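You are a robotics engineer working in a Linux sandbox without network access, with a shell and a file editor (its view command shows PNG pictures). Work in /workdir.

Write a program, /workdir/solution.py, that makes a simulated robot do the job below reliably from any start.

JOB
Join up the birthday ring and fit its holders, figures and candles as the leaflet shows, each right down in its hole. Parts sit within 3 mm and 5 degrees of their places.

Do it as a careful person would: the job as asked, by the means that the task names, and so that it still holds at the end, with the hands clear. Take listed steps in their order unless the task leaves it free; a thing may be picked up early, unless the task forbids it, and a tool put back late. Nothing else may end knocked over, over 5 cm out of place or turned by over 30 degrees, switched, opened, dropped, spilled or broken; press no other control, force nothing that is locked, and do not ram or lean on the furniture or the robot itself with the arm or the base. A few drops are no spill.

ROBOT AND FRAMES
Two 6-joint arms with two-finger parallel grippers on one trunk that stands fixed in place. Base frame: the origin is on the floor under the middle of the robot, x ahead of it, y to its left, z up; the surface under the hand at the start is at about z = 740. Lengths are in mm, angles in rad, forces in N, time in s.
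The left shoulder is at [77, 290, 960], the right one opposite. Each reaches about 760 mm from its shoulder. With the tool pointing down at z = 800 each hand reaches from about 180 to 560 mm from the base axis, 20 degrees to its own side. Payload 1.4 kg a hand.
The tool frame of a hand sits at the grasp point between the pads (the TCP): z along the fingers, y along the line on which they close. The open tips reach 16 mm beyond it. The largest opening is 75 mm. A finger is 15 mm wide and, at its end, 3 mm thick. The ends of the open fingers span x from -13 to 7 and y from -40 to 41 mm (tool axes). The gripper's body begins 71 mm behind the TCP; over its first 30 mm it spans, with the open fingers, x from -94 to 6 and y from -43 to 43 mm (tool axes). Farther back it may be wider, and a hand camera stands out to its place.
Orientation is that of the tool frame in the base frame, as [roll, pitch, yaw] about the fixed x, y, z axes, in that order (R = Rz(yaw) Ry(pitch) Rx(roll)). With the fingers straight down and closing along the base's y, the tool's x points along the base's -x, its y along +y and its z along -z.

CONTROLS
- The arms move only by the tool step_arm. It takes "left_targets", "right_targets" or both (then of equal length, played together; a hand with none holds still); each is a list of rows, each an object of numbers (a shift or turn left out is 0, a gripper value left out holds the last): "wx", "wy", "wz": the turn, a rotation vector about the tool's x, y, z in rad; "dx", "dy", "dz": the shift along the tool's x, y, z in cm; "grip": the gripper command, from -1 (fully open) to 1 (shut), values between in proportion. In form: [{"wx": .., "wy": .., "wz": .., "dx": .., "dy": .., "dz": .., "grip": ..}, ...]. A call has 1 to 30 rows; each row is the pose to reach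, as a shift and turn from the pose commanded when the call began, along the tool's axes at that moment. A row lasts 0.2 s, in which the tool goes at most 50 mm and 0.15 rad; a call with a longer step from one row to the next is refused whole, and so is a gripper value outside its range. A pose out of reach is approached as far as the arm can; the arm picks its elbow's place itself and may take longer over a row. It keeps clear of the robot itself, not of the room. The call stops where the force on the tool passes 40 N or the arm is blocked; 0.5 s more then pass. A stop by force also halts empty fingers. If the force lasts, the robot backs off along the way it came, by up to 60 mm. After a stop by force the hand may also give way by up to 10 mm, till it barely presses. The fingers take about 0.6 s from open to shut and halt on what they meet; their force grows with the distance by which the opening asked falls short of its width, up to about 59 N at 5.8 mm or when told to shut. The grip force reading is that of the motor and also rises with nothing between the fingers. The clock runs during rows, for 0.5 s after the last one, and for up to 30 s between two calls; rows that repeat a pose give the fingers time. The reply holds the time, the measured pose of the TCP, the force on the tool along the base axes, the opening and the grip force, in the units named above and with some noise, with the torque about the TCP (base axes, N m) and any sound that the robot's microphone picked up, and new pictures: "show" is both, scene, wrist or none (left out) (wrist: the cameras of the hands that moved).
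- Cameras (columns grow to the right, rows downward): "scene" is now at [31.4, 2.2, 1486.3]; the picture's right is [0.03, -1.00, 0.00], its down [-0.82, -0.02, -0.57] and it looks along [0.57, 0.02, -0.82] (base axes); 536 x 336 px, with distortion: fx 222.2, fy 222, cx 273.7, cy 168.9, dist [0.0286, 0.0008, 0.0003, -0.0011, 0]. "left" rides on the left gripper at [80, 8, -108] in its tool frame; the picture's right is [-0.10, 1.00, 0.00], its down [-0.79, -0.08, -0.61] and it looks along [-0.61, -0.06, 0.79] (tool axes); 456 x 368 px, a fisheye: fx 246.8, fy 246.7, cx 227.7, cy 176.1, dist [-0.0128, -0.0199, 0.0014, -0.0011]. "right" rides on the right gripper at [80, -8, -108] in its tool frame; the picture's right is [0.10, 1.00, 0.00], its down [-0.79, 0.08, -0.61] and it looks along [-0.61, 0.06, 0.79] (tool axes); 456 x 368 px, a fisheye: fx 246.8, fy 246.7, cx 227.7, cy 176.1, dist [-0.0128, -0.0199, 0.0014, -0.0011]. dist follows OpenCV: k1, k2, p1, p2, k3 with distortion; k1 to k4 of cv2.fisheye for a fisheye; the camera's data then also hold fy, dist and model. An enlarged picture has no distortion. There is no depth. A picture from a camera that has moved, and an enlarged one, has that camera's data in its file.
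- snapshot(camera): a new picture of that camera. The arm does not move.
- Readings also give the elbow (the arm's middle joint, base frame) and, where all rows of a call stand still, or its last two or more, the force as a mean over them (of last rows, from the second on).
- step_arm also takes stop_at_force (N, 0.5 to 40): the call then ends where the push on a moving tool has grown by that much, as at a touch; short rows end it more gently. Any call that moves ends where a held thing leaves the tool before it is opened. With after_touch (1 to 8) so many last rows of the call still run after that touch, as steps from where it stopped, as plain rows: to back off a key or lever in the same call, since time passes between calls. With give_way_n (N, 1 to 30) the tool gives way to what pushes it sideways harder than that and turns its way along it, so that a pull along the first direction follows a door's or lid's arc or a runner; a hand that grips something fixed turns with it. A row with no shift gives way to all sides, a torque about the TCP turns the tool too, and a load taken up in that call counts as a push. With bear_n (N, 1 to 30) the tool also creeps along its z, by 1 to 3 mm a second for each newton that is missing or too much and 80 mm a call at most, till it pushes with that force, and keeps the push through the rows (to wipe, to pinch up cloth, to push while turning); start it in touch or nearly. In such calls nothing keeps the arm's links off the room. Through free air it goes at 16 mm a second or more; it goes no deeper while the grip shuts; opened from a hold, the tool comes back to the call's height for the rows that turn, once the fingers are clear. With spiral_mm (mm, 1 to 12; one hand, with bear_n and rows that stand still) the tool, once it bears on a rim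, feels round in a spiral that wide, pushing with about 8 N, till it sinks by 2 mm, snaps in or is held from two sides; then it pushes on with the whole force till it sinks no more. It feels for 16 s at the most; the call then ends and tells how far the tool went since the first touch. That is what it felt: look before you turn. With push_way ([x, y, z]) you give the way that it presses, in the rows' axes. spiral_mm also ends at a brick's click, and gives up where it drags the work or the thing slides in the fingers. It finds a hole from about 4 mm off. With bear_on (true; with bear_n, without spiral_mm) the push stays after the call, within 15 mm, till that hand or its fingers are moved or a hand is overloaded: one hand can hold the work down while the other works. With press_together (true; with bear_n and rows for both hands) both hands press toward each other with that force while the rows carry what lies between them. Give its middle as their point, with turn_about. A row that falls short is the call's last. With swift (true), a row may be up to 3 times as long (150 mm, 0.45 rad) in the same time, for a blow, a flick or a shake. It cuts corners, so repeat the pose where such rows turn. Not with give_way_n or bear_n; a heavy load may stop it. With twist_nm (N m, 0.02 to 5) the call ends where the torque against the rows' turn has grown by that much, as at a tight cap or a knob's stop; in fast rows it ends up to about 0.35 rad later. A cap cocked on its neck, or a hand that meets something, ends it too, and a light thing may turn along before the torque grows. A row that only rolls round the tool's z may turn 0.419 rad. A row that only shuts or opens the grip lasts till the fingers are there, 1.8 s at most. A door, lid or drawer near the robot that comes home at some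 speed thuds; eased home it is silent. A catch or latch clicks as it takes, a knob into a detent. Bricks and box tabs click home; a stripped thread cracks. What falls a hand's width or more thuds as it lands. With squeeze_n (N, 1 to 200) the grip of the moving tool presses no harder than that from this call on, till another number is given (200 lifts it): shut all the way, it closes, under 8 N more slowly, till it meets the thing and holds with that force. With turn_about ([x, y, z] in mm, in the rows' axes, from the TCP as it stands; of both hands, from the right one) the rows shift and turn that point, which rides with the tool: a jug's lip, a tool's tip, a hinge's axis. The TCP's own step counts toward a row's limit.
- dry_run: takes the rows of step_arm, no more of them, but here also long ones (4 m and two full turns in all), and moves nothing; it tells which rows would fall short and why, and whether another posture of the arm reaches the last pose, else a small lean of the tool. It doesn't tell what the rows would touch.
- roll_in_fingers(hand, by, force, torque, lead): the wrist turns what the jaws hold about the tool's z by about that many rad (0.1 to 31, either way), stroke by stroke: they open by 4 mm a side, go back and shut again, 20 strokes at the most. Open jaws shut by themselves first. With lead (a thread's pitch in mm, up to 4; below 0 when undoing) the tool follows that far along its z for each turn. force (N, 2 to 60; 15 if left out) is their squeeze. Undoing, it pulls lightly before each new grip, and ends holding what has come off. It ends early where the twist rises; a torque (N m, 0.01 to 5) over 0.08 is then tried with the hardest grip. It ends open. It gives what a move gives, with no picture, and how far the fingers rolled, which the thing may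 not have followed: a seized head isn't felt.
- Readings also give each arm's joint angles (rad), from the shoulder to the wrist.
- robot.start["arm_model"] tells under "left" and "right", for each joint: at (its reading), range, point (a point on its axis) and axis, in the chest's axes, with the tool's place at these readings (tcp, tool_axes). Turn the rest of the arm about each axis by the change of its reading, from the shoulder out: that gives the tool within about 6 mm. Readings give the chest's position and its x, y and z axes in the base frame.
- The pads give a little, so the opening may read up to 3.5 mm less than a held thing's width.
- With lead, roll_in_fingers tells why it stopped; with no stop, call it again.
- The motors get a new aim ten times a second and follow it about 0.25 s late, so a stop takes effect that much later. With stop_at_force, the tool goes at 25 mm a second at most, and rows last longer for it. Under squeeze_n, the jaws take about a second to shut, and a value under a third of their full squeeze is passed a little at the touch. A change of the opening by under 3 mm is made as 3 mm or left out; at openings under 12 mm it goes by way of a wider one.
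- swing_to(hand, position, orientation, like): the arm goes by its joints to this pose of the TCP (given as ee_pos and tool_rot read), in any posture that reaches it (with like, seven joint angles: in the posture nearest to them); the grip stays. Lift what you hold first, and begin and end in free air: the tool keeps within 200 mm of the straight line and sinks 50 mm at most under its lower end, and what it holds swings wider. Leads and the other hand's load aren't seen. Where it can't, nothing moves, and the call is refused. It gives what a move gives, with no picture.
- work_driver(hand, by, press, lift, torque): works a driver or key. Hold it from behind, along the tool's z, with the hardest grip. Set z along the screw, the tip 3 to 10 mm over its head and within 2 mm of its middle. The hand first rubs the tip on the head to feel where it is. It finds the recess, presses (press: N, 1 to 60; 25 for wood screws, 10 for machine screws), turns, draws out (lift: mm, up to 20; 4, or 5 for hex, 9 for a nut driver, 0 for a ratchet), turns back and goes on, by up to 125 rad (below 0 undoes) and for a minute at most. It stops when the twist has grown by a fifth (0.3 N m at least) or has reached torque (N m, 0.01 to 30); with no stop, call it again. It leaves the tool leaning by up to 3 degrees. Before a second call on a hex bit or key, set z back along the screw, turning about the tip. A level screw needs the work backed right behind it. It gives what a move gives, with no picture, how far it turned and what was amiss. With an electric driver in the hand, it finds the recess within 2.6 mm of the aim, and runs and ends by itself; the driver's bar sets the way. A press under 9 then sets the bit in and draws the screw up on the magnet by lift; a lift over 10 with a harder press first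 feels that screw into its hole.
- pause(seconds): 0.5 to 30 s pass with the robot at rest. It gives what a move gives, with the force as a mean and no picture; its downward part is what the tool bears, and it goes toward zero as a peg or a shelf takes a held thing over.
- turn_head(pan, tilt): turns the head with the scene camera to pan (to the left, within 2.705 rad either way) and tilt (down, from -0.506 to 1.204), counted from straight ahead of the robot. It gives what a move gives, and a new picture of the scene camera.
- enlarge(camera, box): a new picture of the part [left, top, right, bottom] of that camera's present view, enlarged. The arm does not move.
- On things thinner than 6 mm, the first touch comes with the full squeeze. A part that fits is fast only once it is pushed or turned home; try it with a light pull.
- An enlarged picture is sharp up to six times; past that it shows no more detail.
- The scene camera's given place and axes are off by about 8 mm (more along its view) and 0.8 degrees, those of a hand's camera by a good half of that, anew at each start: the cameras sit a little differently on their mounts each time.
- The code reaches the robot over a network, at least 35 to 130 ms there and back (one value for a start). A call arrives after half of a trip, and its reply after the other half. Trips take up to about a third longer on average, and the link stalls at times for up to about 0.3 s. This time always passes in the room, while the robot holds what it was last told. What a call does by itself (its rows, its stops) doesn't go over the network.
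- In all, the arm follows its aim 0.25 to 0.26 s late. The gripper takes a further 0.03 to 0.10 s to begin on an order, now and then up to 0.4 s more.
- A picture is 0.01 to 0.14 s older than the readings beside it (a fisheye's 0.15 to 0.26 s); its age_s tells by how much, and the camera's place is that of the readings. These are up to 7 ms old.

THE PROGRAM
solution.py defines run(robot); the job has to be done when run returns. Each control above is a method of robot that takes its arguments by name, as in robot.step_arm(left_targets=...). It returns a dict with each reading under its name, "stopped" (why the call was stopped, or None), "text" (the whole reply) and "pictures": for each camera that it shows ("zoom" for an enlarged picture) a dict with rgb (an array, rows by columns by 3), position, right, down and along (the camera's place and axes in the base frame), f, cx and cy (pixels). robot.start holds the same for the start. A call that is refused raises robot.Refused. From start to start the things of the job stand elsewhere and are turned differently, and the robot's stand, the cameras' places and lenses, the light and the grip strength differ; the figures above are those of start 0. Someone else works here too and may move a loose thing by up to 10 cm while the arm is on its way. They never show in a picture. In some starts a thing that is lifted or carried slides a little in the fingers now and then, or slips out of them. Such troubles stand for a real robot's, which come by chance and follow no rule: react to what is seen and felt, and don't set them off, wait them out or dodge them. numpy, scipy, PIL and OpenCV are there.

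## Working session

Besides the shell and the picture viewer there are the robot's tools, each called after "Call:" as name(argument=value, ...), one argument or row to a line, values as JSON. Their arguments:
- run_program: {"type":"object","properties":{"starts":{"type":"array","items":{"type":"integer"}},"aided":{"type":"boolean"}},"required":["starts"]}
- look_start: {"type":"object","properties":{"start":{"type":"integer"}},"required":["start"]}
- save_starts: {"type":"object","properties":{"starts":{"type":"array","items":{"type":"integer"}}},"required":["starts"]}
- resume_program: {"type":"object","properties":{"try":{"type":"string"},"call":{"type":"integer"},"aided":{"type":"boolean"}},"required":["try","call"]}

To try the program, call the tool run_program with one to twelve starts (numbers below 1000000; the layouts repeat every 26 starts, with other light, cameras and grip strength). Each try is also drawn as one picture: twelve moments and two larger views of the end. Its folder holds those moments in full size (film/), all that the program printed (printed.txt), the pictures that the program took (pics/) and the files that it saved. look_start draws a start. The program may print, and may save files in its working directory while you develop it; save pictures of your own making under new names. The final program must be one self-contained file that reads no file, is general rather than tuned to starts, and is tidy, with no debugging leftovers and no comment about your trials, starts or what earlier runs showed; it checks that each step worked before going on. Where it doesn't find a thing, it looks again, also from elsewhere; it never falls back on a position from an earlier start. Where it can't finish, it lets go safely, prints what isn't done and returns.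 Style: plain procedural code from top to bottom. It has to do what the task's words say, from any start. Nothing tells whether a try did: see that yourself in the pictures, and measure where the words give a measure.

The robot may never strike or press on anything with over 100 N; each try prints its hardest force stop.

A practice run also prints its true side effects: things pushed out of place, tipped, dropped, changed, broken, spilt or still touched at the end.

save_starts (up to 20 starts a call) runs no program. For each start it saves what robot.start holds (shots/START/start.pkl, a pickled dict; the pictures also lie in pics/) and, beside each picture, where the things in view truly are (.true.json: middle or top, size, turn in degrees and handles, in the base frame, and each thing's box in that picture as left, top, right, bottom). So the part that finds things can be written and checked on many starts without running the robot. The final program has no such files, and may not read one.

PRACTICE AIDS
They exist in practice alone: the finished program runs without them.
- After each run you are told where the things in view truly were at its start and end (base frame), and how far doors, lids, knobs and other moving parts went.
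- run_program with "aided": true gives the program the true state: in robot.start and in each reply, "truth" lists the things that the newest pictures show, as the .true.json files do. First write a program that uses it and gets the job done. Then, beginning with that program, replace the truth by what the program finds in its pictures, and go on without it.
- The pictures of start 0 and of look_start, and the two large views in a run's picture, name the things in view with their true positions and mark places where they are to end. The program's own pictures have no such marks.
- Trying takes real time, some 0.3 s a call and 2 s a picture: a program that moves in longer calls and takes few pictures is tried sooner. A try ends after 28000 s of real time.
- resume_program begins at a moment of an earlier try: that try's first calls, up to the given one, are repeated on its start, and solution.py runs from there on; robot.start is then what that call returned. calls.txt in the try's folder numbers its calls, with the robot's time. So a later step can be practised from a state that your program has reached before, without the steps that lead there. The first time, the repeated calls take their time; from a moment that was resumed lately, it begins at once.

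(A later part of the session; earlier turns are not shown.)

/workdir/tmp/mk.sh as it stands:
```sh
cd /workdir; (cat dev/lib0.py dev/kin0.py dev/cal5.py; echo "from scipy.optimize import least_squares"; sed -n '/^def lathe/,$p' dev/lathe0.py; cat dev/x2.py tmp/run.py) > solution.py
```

```bash
cd /workdir && wc -l src/* && cat mk.sh && ls runs tmp dev
```

```text
  264 src/p0_shapes.py
  249 src/p1_vision.py
  276 src/p2_survey.py
   98 src/p3_arms.py
  269 src/p4_plan.py
  293 src/p5_robot.py
  255 src/p6_job.py
 1704 total
#!/bin/bash
# mk.sh dev [extra.py] | mk.sh final
cd /workdir
if [ "$1" = final ]; then cat src/p*.py > solution.py; else cat src/p*.py dev/trace.py $2 > solution.py; fi
python3 -c "import ast;ast.parse(open('solution.py').read())" && wc -l solution.py
dev:
an.py
cal5.py
ed.py
fit0.py
kin0.py
lathe0.py
lib0.py
mod.py
trace.py
x2.py

runs:
002_start1
004_start0
005_start11
005_start6
006_start0
006_start1
006_start10
006_start12
006_start13
006_start2
006_start3
006_start4
006_start5
006_start7
006_start8
006_start9
007_start14
007_start15
007_start16
007_start17
007_start18
007_start19
007_start20
007_start21
007_start22
007_start23
007_start24
007_start25
008_start5
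009_start5
010_start5
011_start1
011_start2
011_start31
011_start5
012_start1
013_start1
013_start5
014_start1
015_start3
015_start5

tmp:
V.pkl
a.png
b.png
c.png
cal5.pkl
fing.py
fr.py
fr2.py
g2.py
grid.py
kin.py
m.png
mk.sh
mk_mos.py
mont.py
mos
o.py
ov.py
pl.py
prof.py
run.py
sv.py
sv1.txt
sv2.txt
t.py
t2.py
tags.py
tr.py
vw.py
x.py
```

```bash
cd /workdir && cat src/p0_shapes.py src/p1_vision.py
```

```text
"""Joins the birthday ring and fits its holders, figures and candles.

The head camera maps the table. Each part is then measured with the hand's camera, picked up,
measured again in the fingers, steered over its hole, lowered, and checked.
Poses are 4 x 4 matrices in the base frame; lengths are in mm.
"""
import cv2
import numpy as np
from scipy.optimize import least_squares
from scipy.spatial import ConvexHull
from scipy.spatial.transform import Rotation

# ---------------------------------------------------------------- the kit

TABLE_Z = 740.0
BOARD_Z = 748.0
PIECES = ("blue", "orange", "pink")
FIGURE_OF = {"blue": "toadstool", "orange": "fir", "pink": "pear"}
COUNTS = {"blue": 1, "orange": 1, "pink": 1, "toadstool": 1, "fir": 1, "pear": 1, "candle": 6, "holder": 6}
RACKS = {"candle rack": (-100, -60, -20, 20, 60, 100), "figure rack": (-75, 0, 75)}
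RING_RADIUS = 90.0
RING_HEIGHT = 20.0
PEG_LENGTH = {"holder": 12.0, "toadstool": 11.0, "fir": 11.0, "pear": 11.0, "candle": 12.0}

# Turned parts: (radius, height) from the foot upwards.
PROFILES = {
    "holder": [(0, 0), (6.45, 0), (7.6, 1.2), (7.6, 12), (13.5, 12), (15, 15), (9.2, 13), (9.2, 25),
               (7.55, 25), (6.7, 22), (6.7, 13), (0, 13)],
    "toadstool": [(0, 0), (7.6, 0), (7.6, 11), (11, 11), (11.5, 14.6), (8.5, 34), (17.9, 36.7), (19.5, 38.8),
                  (18.3, 46.3), (13, 53.8), (5.6, 57.1), (0, 58)],
    "fir": [(0, 0), (7.5, 0), (7.5, 11), (9.85, 11), (9.85, 17.5), (17.6, 18.3), (17.6, 21.1), (10.8, 35),
            (14.7, 35), (14.7, 37.8), (7.1, 50.5), (10.7, 50.7), (10.7, 53.5), (0.9, 69.5), (0, 69.5)],
    "pear": [(0, 0), (7.6, 0), (7.6, 11), (11.6, 11), (16.7, 15.8), (18.7, 24.7), (16.3, 34.8), (10.1, 45.1),
             (8.1, 53.1), (4.2, 58.1), (1.6, 58.1), (1.8, 66.3), (0, 66.3)],
    "candle": [(0, 0), (5.7, 0), (6, 0.6), (6, 73.3), (2, 82.3), (0.6, 82.3), (0.6, 87.5), (0, 87.5)],
}
CREASES = {"holder": (4, 5, 7, 8)}

# All that is known in a run: the robot, its last reply, the arms, the board and the things.
state = {}


# ---------------------------------------------------------------- poses

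def frame(rotation, position):
    pose = np.eye(4)
    pose[:3, :3], pose[:3, 3] = rotation, position
    return pose


def shift(x, y, z):
    return frame(np.eye(3), (x, y, z))


def turn(axis, degrees):
    c, s = np.cos(np.radians(degrees)), np.sin(np.radians(degrees))
    i, j = {"x": (1, 2), "y": (2, 0), "z": (0, 1)}[axis]
    pose = np.eye(4)
    pose[i, i], pose[i, j], pose[j, i], pose[j, j] = c, -s, s, c
    return pose


def inverse(pose):
    return frame(pose[:3, :3].T, -pose[:3, :3].T @ pose[:3, 3])


def apply(pose, points):
    return np.asarray(points, float) @ pose[:3, :3].T + pose[:3, 3]


def nudge(pose, step):
    """The pose turned about its own origin by step[:3] and shifted by step[3:]."""
    return frame(Rotation.from_rotvec(step[:3]).as_matrix() @ pose[:3, :3], pose[:3, 3] + step[3:])


def between(a, b):
    """The step that nudges a into b."""
    return np.r_[Rotation.from_matrix(b[:3, :3] @ a[:3, :3].T).as_rotvec(), b[:3, 3] - a[:3, 3]]


def unit(vectors):
    return vectors / (np.linalg.norm(vectors, axis=-1, keepdims=True) + 1e-12)


def bearing(vector):
    return np.degrees(np.arctan2(vector[1], vector[0]))


def lean(pose):
    """Degrees between the pose's z and the vertical."""
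    return np.degrees(np.arccos(np.clip(pose[2, 2], -1, 1)))


def spread(tilt, yaw, flat, height):
    """Covariance of a pose from its errors in degrees and mm."""
    return np.diag(np.r_[np.radians([tilt, tilt, yaw]), flat, flat, height] ** 2)


# ---------------------------------------------------------------- shapes

def arc(centre, radius, start, end, count=40):
    angles = np.radians(np.linspace(start, end, count))
    return np.add(centre, radius * np.c_[np.cos(angles), np.sin(angles)])


def piece_loops():
    """A ring piece about the ring's centre: its socket lies at -60 degrees, its knob at +60."""
    knob = np.vstack([[(113.37, -0.22), (95.26, -0.22)], arc((90, 10.48), 8.0, -48.9, 228.9),
                      [(84.74, -0.22), (66.33, -0.22)]]) @ turn("z", 60)[:2, :2].T
    socket = np.vstack([[(66.33, 0.22), (84.02, 0.22)], arc((90, 10.43), 8.79, 227.1, -47.1),
                        [(95.98, 0.22), (113.37, 0.22)]]) @ turn("z", -60)[:2, :2].T
    rim = np.vstack([arc((0, 0), 113.37, -59, 59, 90), knob, arc((0, 0), 66.33, 59, -59, 60), socket])
    return [rim] + [arc(RING_RADIUS * turn("z", angle)[:2, 0], 8.62, 360, 0) for angle in (-40, 0, 40)]


def plank_loops(depth, length, holes=(), radius=0.0):
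    rim = np.array([(1, -1), (1, 1), (-1, 1), (-1, -1)]) * (depth / 2, length / 2)
    return [rim] + [arc((0, y), radius, 360, 0) for y in holes]


def distance_field(loops, cell):
    """Signed distance to a figure given by its rim and its holes, on a grid."""
    corner = loops[0].min(0) - 30
    solid = np.zeros(((loops[0].max(0) + 30 - corner) / cell).astype(int)[::-1], np.uint8)
    cv2.fillPoly(solid, [np.round((loop - corner) / cell * 16).astype(np.int32) for loop in loops], 1, shift=4)
    field = cv2.distanceTransform(1 - solid, cv2.DIST_L2, 5) - cv2.distanceTransform(solid, cv2.DIST_L2, 5) + solid
    return {"field": field * cell, "corner": corner, "cell": cell}


def along_loop(loop, step):
    """Evenly spaced points on a closed line, with its direction at each."""
    sides = np.roll(loop, -1, 0) - loop
    lengths = np.linalg.norm(sides, axis=1)
    ends = np.cumsum(lengths)
    at = np.arange(step / 2, ends[-1], step)
    index = np.searchsorted(ends, at)
    return loop[index] + unit(sides[index]) * (at - ends[index] + lengths[index])[:, None], unit(sides[index])


def flat_shape(loops, height, cell=0.5):
    low, high = loops[0].min(0), loops[0].max(0)
    rim = along_loop(loops[0], 8)[0]
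    return {"loops": loops, "height": height, "centre": np.r_[(low + high) / 2, height / 2],
            "reach": np.linalg.norm(np.r_[high - low, height]) / 2,
            "skin": np.vstack([np.c_[rim, np.full(len(rim), z)] for z in (0, height)]),
            **distance_field(loops, cell)}


def turned_shape(profile):
    profile = np.array(profile, float)
    height = profile[:, 1].max()
    section = np.vstack([profile, profile[::-1] * (-1, 1)])
    line = np.vstack([profile, along_loop(profile, 8)[0]])
    return {"profile": profile, "section": section, "height": height, "centre": np.array([0, 0, height / 2]),
            "reach": np.hypot(profile[:, 0], profile[:, 1] - height / 2).max(),
            "skin": np.vstack([np.c_[arc((0, 0), r, 0, 330, 12), np.full(12, z)] for r, z in line if r > 1]),
            **distance_field([section], 0.2)}


SHAPES = {kind: turned_shape(profile) for kind, profile in PROFILES.items()}
SHAPES.update(dict.fromkeys(PIECES, flat_shape(piece_loops(), RING_HEIGHT, 0.25)))
SHAPES["candle rack"] = flat_shape(plank_loops(36.2, 240, RACKS["candle rack"], 7.35), 15.6)
SHAPES["figure rack"] = flat_shape(plank_loops(35.8, 200, RACKS["figure rack"], 8.5), 11.7)


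def distance(kind, pose, points):
    """Signed distance of points from a thing's surface."""
    shape = SHAPES[kind]
    local = apply(inverse(pose), points)
    if "profile" in shape:
        plane = np.stack([np.hypot(local[..., 0], local[..., 1]), local[..., 2]], -1)
    else:
        plane = local[..., :2]
    cells = (plane - shape["corner"]) / shape["cell"]
    inside = np.clip(cells, 0, np.array(shape["field"].shape[::-1]) - 1)
    index = np.rint(inside).astype(int)
    gap = shape["field"][index[..., 1], index[..., 0]] + np.abs(cells - inside).max(-1) * shape["cell"]
    if "profile" in shape:
        return gap
    rise = np.abs(local[..., 2] - shape["height"] / 2) - shape["height"] / 2
    return np.hypot(np.maximum(gap, 0), np.maximum(rise, 0)) + np.minimum(np.maximum(gap, rise), 0)


def middle(kind, pose):
    return apply(pose, SHAPES[kind]["centre"])


def resting_tilts(kind):
    """The tilts at which a turned part lies still on level ground."""
    shape = SHAPES[kind]
    heights = np.arange(0.25, shape["height"], 0.5)
    radii = np.arange(0.25, 20, 0.5)
    grid = np.stack(np.meshgrid(radii, [0], heights, indexing="ij"), -1).reshape(-1, 3)
    weight = (distance(kind, np.eye(4), grid) < 0) * grid[:, 0]
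    balance = np.array([0, weight @ grid[:, 2] / weight.sum()])
    hull = shape["section"][ConvexHull(shape["section"]).vertices]
    tilts = []
    for a, b in zip(hull, np.roll(hull, -1, 0)):
        side = b - a
        if a[0] + b[0] > -1e-6 and 1 < (balance - a) @ unit(side) < np.linalg.norm(side) - 1:
            tilts.append(abs(bearing(side)))
    return sorted(tilts)


RESTING_TILTS = {kind: resting_tilts(kind) for kind in PROFILES}


def resting_pose(kind, place, tilt, yaw):
    """A thing with its middle over place[:2] and its lowest point at the height place[2]."""
    pose = turn("z", yaw) @ turn("y", tilt)
    centre = middle(kind, pose)
    lowest = apply(pose, SHAPES[kind]["skin"])[:, 2].min()
    return shift(place[0] - centre[0], place[1] - centre[1], place[2] - lowest) @ pose


# The gripper in the tool frame, as convex blocks. A finger's y counts from its pad outwards.
FINGER_BLOCKS = [
    [(6.5, 0, 15.7), (6.5, 3, 15.7), (-6, 0, 15.7), (-6, 3, 15.7),
     (6.5, 1, -11), (6.5, 7.6, -11), (-30, 1, -11), (-30, 7, -11)],
    [(6.5, 1, -11), (6.5, 7.6, -11), (-30, 1, -11), (-30, 7, -11),
     (6.5, 3, -55), (6.5, 25, -55), (-70, 3, -55), (-70, 25, -55)],
    [(x, y, z) for x, z in ((6.5, -55), (-70, -50), (-94, -58), (-94, -71), (6.5, -71)) for y in (3, 25)],
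]
BODY_BLOCKS = [
    [(x, y, z) for x in (-94, 6.5) for y in (-43, 43) for z in (-71, -101)],
    [(x, y, z) for x in (-76, -12) for y in (-32, 32) for z in (-101, -200)],
    [(x, y, z) for x in (-12, 80) for y in (-12, 12) for z in (-117, -127)],
    [(x, y, z) for x, z in ((89, -101), (71, -115), (85, -133), (103, -119)) for y in (-19, 19)],
]


def convex_block(corners, step):
    """The bounding planes of a convex block, and points on its faces."""
    corners = np.array(corners, float)
    hull = ConvexHull(corners)
    points = []
    for a, b, c in corners[hull.simplices]:
        count = int(max(np.linalg.norm(a - b), np.linalg.norm(b - c), np.linalg.norm(a - c)) / step) + 1
        points += [a + (b - a) * i / count + (c - a) * j / count
                   for i in range(count + 1) for j in range(count + 1 - i)]
    points = np.vstack([corners, points])
    kept = np.unique(np.floor(points / step), axis=0, return_index=True)[1]
    return hull.equations, np.vstack([corners, points[kept]])


FINGER = [convex_block(block, step) for block, step in zip(FINGER_BLOCKS, (5, 9, 14))]
BODY = [convex_block(block, step) for block, step in zip(BODY_BLOCKS, (16, 30, 12, 12))]
FINGER_SKIN = np.vstack([points for _, points in FINGER])
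BODY_SKIN = np.vstack([points for _, points in BODY])


def finger_skin(opening):
    finger = FINGER_SKIN + (0, opening / 2, 0)
    return np.vstack([finger, finger * (1, -1, 1)])


def gripper_distance(tool, opening, points):
    """Signed distance of points from the fingers and the body behind them."""
    local = apply(inverse(tool), points)
    gap = (local @ BODY[0][0][:, :3].T + BODY[0][0][:, 3]).max(-1)
    local[..., 1] = np.abs(local[..., 1]) - opening / 2
    for planes, _ in FINGER:
        gap = np.minimum(gap, (local @ planes[:, :3].T + planes[:, 3]).max(-1))
    return gap


# ---------------------------------------------------------------- seeing
# A view is a pinhole picture: image, f, centre (pixels) and pose (x right, y down, z ahead).

RAY_STEPS = np.r_[1:30:1.0, 30:150:3.0]


def project(view, points):
    local = apply(inverse(view["pose"]), points)
    return view["centre"] + view["f"] * local[..., :2] / np.maximum(local[..., 2:], 1)


def on_level(view, pixels, height):
    """Where the rays of pixels meet the level at that height."""
    plane = (np.asarray(pixels, float) - view["centre"]) / view["f"]
    rays = np.concatenate([plane, np.ones_like(plane[..., :1])], -1) @ view["pose"][:3, :3].T
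    eye = view["pose"][:3, 3]
    return eye + rays * (height - eye[2]) / np.minimum(rays[..., 2:], -0.05)


def in_picture(view, pixels, border=3):
    return ((pixels >= border) & (pixels < np.array(view["image"].shape[1::-1]) - 1 - border)).all(-1)


def pixels_per_mm(view, point):
    return view["f"] / max(apply(inverse(view["pose"]), point)[2], 30)


def sample(image, pixels):
    pixels = pixels.astype(np.float32)
    return cv2.remap(image, pixels[..., 0], pixels[..., 1], cv2.INTER_LINEAR, borderMode=cv2.BORDER_REPLICATE)


def turned_edges(kind, eye, step):
    """Points and directions of a turned part's contours and creases, seen from eye in its own frame."""
    profile = SHAPES[kind]["profile"]
    sides = np.diff(profile, axis=0)
    normals = unit(sides)[:, ::-1] * (1, -1)
    sway = normals[:, 0] * np.hypot(eye[0], eye[1])
    facing = normals[:, 1] * (eye[2] - profile[:-1, 1]) - normals[:, 0] * profile[:-1, 0]
    rows = []
    for i, side in enumerate(sides):
        if sway[i] > abs(facing[i]):
            count = max(1, round(np.linalg.norm(side) / step))
            line = profile[i] + side * ((np.arange(count) + 0.5) / count)[:, None]
            for angle in np.arccos(-facing[i] / sway[i]) * np.array([-1, 1]):
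                rows.append(np.c_[line, np.tile((angle, side[0], 0, side[1]), (count, 1))])
        if i:
            count = max(4, round(2 * np.pi * profile[i, 0] / step))
            angles = (np.arange(count) + 0.5) * 2 * np.pi / count
            below, above = (sway[j] * np.cos(angles) + facing[j] > 0 for j in (i - 1, i))
            convex = sides[i - 1] @ normals[i] > 0
            angles = angles[(below != above) & convex | below & above & (i in CREASES.get(kind, ()))]
            rows.append(np.c_[np.tile(profile[i], (len(angles), 1)), angles, np.tile((0, 1, 0), (len(angles), 1))])
    r, z, angle, out, around, up = np.vstack(rows).T
    c, s = np.cos(angle + np.arctan2(eye[1], eye[0])), np.sin(angle + np.arctan2(eye[1], eye[0]))
    return np.c_[r * c, r * s, z], unit(np.c_[out * c - around * s, out * s + around * c, up])


def flat_edges(kind, eye, step):
    """Points and directions of a flat part's upper edges and of the lower ones that face the eye."""
    shape = SHAPES[kind]
    rows = []
    for i, loop in enumerate(shape["loops"]):
        line, way = along_loop(loop, step)
        rows.append(np.c_[line, np.full(len(line), shape["height"]), way])
        if i == 0:
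            front = ((eye[:2] - line) * way[:, ::-1] * (1, -1)).sum(1) > 0.2 * eye[2]
            rows.append(np.c_[line, np.zeros(len(line)), way][front])
    rows = np.vstack(rows)
    return rows[:, :3], np.c_[rows[:, 3:], np.zeros(len(rows))]


def unhidden(points, eye, things, gripper=None):
    """Which points the eye sees past the things and past the gripper (tool pose, opening)."""
    rays = unit(eye - points)
    steps = np.minimum(RAY_STEPS, np.linalg.norm(eye - points, axis=1)[:, None] - 15)
    path = points[:, None] + rays[:, None] * steps[..., None]
    seen = np.ones(len(points), bool)
    for thing in things:
        offset = middle(thing["kind"], thing["pose"]) - points
        near = seen & (np.linalg.norm(np.cross(offset, rays), axis=1) < SHAPES[thing["kind"]]["reach"] + 2)
        if near.any():
            seen[near] = distance(thing["kind"], thing["pose"], path[near]).min(1) > thing.get("halo", -0.35)
    if gripper is not None and seen.any():
        depths = np.minimum(np.arange(60, 190, 2.5), np.linalg.norm(eye - points[seen], axis=1)[:, None] - 1)
        seen[seen] = gripper_distance(*gripper, eye - rays[seen][:, None] * depths[..., None]).min(1) > 1.5
    return seen


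def outline(view, kind, pose, others=(), spacing=3.0):
    """The edges of a thing that show in the view, in the thing's own frame."""
    eye = view["pose"][:3, 3]
    step = max(0.5, spacing / pixels_per_mm(view, middle(kind, pose)))
    edges = turned_edges if kind in PROFILES else flat_edges
    points, ways = edges(kind, apply(inverse(pose), eye), step)
    inside = in_picture(view, project(view, apply(pose, points)), -40)
    points, ways = points[inside], ways[inside]
    seen = unhidden(apply(pose, points), eye, [{"kind": kind, "pose": pose}, *others], view.get("gripper"))
    return points[seen], ways[seen]


def edge_pixels(view, pose, points, ways):
    pixels = project(view, apply(pose, points))
    tangents = unit(project(view, apply(pose, points + 0.1 * ways)) - pixels)
    return pixels, tangents[:, ::-1] * (-1, 1)


def nearest_edges(image, pixels, normals, span):
    """For each pixel: how far along its normal the best edge lies, and how strong it is."""
    offsets = np.arange(-span - 1, span + 1.01, 0.5)
    line = pixels[:, None] + offsets[:, None] * normals[:, None]
    across = normals[:, None, ::-1] * (1, -1)
    strips = [sample(image, line + side * across) for side in (-1, 0, 1)]
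    strip = sum(strips) / 3
    slope = np.linalg.norm(strip[:, 2:] - strip[:, :-2], axis=2)
    sideways = np.linalg.norm(strips[0] - strips[2], axis=2)[:, 1:-1] / 2
    peak = (slope[:, 1:-1] >= slope[:, :-2]) & (slope[:, 1:-1] >= slope[:, 2:])
    strength = np.maximum(slope - 1.5 * sideways, 0)[:, 1:-1] * peak
    best = (np.sqrt(strength) * np.exp(-(offsets[2:-2] / span) ** 2)).argmax(1)
    rows = np.arange(len(best))
    a, b, c = (slope[rows, best + k] for k in range(3))
    return offsets[best + 2] + 0.25 * np.clip((a - c) / np.minimum(a - 2 * b + c, -1e-6), -2, 2), strength[rows, best]


def fit_edges(view, pose, points, ways, prior, covariance, spans):
    """Moves a pose till its edges lie on the picture's. Gives pose, information and share of edges found."""
    stiffness = np.linalg.inv(covariance)
    information, found = np.zeros((6, 6)), 0.0
    for span in spans:
        pixels, normals = edge_pixels(view, pose, points, ways)
        inside = in_picture(view, pixels)
        if inside.sum() < 12:
            return pose, information, 0.0
        pixels, normals, local = pixels[inside], normals[inside], points[inside]
        offsets, strength = nearest_edges(view["image"], pixels, normals, span)
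        targets = pixels + offsets[:, None] * normals
        noise = max(0.35, 0.09 * pixels_per_mm(view, apply(pose, local.mean(0))))
        for _ in range(3):
            world = apply(pose, local)
            seen = apply(inverse(view["pose"]), world)
            plane = seen[:, :2] / seen[:, 2:]
            errors = ((targets - view["centre"] - view["f"] * plane) * normals).sum(1)
            pull = (np.c_[normals, -(normals * plane).sum(1)] * view["f"] / seen[:, 2:]) @ view["pose"][:3, :3].T
            jacobian = np.c_[np.cross(world - pose[:3, 3], pull), pull]
            weights = strength / (strength + 5) / (1 + (errors / max(1.5 * noise, span / 4)) ** 2)
            weights *= min(1, 60 / len(local)) / noise ** 2
            information = jacobian.T @ (jacobian * weights[:, None])
            wish = jacobian.T @ (weights * errors) + stiffness @ between(pose, prior)
            pose = nudge(pose, np.linalg.solve(information + stiffness, wish))
        found = np.mean(np.minimum(strength / 5, 1) * (np.abs(errors) < max(1.0, 2.5 * noise)))
    return pose, information, found


def edge_maps(view, scale):
    """The picture's edges, shrunk by scale, in twelve layers by direction."""
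    if scale not in view.setdefault("maps", {}):
        image = cv2.GaussianBlur(view["image"], (0, 0), 0.5 * scale)[::scale, ::scale]
        gx, gy = cv2.Sobel(image, -1, 1, 0) / 8, cv2.Sobel(image, -1, 0, 1) / 8
        xx, xy, yy = (gx * gx).sum(2), (gx * gy).sum(2), (gy * gy).sum(2)
        power = xx + yy + 1e-6
        strength = power / (power + 25)
        view["maps"][scale] = np.array([
            cv2.GaussianBlur((((np.cos(a) ** 2 * xx + np.sin(2 * a) * xy + np.sin(a) ** 2 * yy) / power) ** 6
                              * strength).astype(np.float32), (0, 0), 0.8) for a in np.arange(12) * np.pi / 12])
    return view["maps"][scale]


def slide(maps, layers, pixels, reach):
    """The mean of the maps under a pattern of pixels, for every shift of it within reach."""
    total = np.zeros((2 * reach + 1, 2 * reach + 1), np.float32)
    height, width = maps.shape[1:]
    for layer, (u, v) in zip(layers, np.rint(pixels).astype(int) - reach):
        left, top = max(u, 0), max(v, 0)
        right, bottom = min(u + 2 * reach + 1, width), min(v + 2 * reach + 1, height)
        if left < right and top < bottom:
            total[top - v:bottom - v, left - u:right - u] += maps[layer, top:bottom, left:right]
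    return total / max(len(pixels), 1)


def best_shifts(view, pixels, normals, reach, count, tint=None):
    """The shifts within reach (pixels) at which a pattern of edges, and of tinted spots, matches best."""
    scale = int(np.clip(np.ptp(pixels, axis=0).max() / 70, 1, 4))
    layers = np.rint(np.arctan2(normals[:, 1], normals[:, 0]) / np.pi * 12).astype(int) % 12
    cells = int(reach / scale) + 1
    every = len(pixels) // 150 + 1
    scores = slide(edge_maps(view, scale), layers[::every], pixels[::every] / scale, cells)
    if tint is not None:
        mask, spots = tint
        scores *= 0.3 + slide(mask[None, ::scale, ::scale], [0] * len(spots), spots / scale, cells)
    v, u = np.nonzero(scores >= cv2.dilate(scores, np.ones((5, 5))))
    order = np.argsort(-scores[v, u])[:count]
    return [(scores[v[i], u[i]], (np.array([u[i], v[i]]) - cells) * scale) for i in order]


def shifted_in_view(view, kind, pose, pixels, covariance):
    """The likeliest shift of a thing that moves its image by so many pixels."""
    centre = middle(kind, pose)
    slope = (project(view, centre + np.eye(3)) - project(view, centre)).T
    room = covariance[3:, 3:]
    return shift(*room @ slope.T @ np.linalg.solve(slope @ room @ slope.T, pixels)) @ pose


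def refine(view, kind, pose, prior, covariance, others=(), span=6):
    """Fits a thing that is already near its image. Gives pose, information and share of edges found."""
    for spans in ((span, (span + 3) / 2), (3, 2, 2)):
        points, ways = outline(view, kind, pose, others)
        pose, information, found = fit_edges(view, pose, points, ways, prior, covariance, spans)
    return pose, information, found


def measure(view, kind, prior, covariance, others=(), reach=10.0):
    """Seeks a thing within reach (mm) of its prior pose. Gives pose, information and share of edges found."""
    points, ways = outline(view, kind, prior, others)
    pixels, normals = edge_pixels(view, prior, points, ways)
    inside = in_picture(view, pixels)
    if inside.sum() < 12:
        return prior, np.zeros((6, 6)), 0.0
    scale = pixels_per_mm(view, apply(prior, points[inside].mean(0)))
    fits = []
    for _, offset in best_shifts(view, pixels[inside], normals[inside], reach * scale, 3):
        start = shifted_in_view(view, kind, prior, offset, covariance)
        fits.append(refine(view, kind, start, prior, covariance, others, np.clip(2 * scale, 4, 12)))
        if fits[-1][2] > 0.8:
            break
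    return max(fits, key=lambda fit: fit[2])


def mosaic(views, f=1000.0):
    """Joins views that share one eye and direction, evening out their exposures."""
    spans = [(np.array([(0, 0), view["image"].shape[1::-1]]) - view["centre"]) / view["f"] * f for view in views]
    low, high = np.min(spans, (0, 1)), np.max(spans, (0, 1))
    size = tuple((high - low).astype(int))
    image = np.zeros(size[::-1] + (3,), np.float32)
    depth = np.zeros(size[::-1], np.float32)
    for view in views:
        zoom = f / view["f"]
        warp = np.c_[np.eye(2) * zoom, -low - zoom * view["centre"]]
        tile = cv2.warpAffine(view["image"], warp, size, flags=cv2.INTER_CUBIC, borderMode=cv2.BORDER_REPLICATE)
        inner = cv2.erode(cv2.warpAffine(np.full(view["image"].shape[:2], 255, np.uint8), warp, size) // 255,
                          np.ones((5, 5)), borderValue=0)
        weight = np.minimum(cv2.distanceTransform(inner, cv2.DIST_L2, 3), 12) * view["f"] ** 4 / f ** 4
        shared = (weight > 0) & (depth > 0) & (tile.max(2) < 220)
        if shared.sum() > 200:
            tile *= np.median(image[shared] / (tile[shared] + 0.5), axis=0)
        depth += weight
        image += (tile - image) * (weight / np.maximum(depth, 1e-9))[..., None]
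    return {"image": image, "f": f, "centre": -low, "pose": views[0]["pose"]}
```

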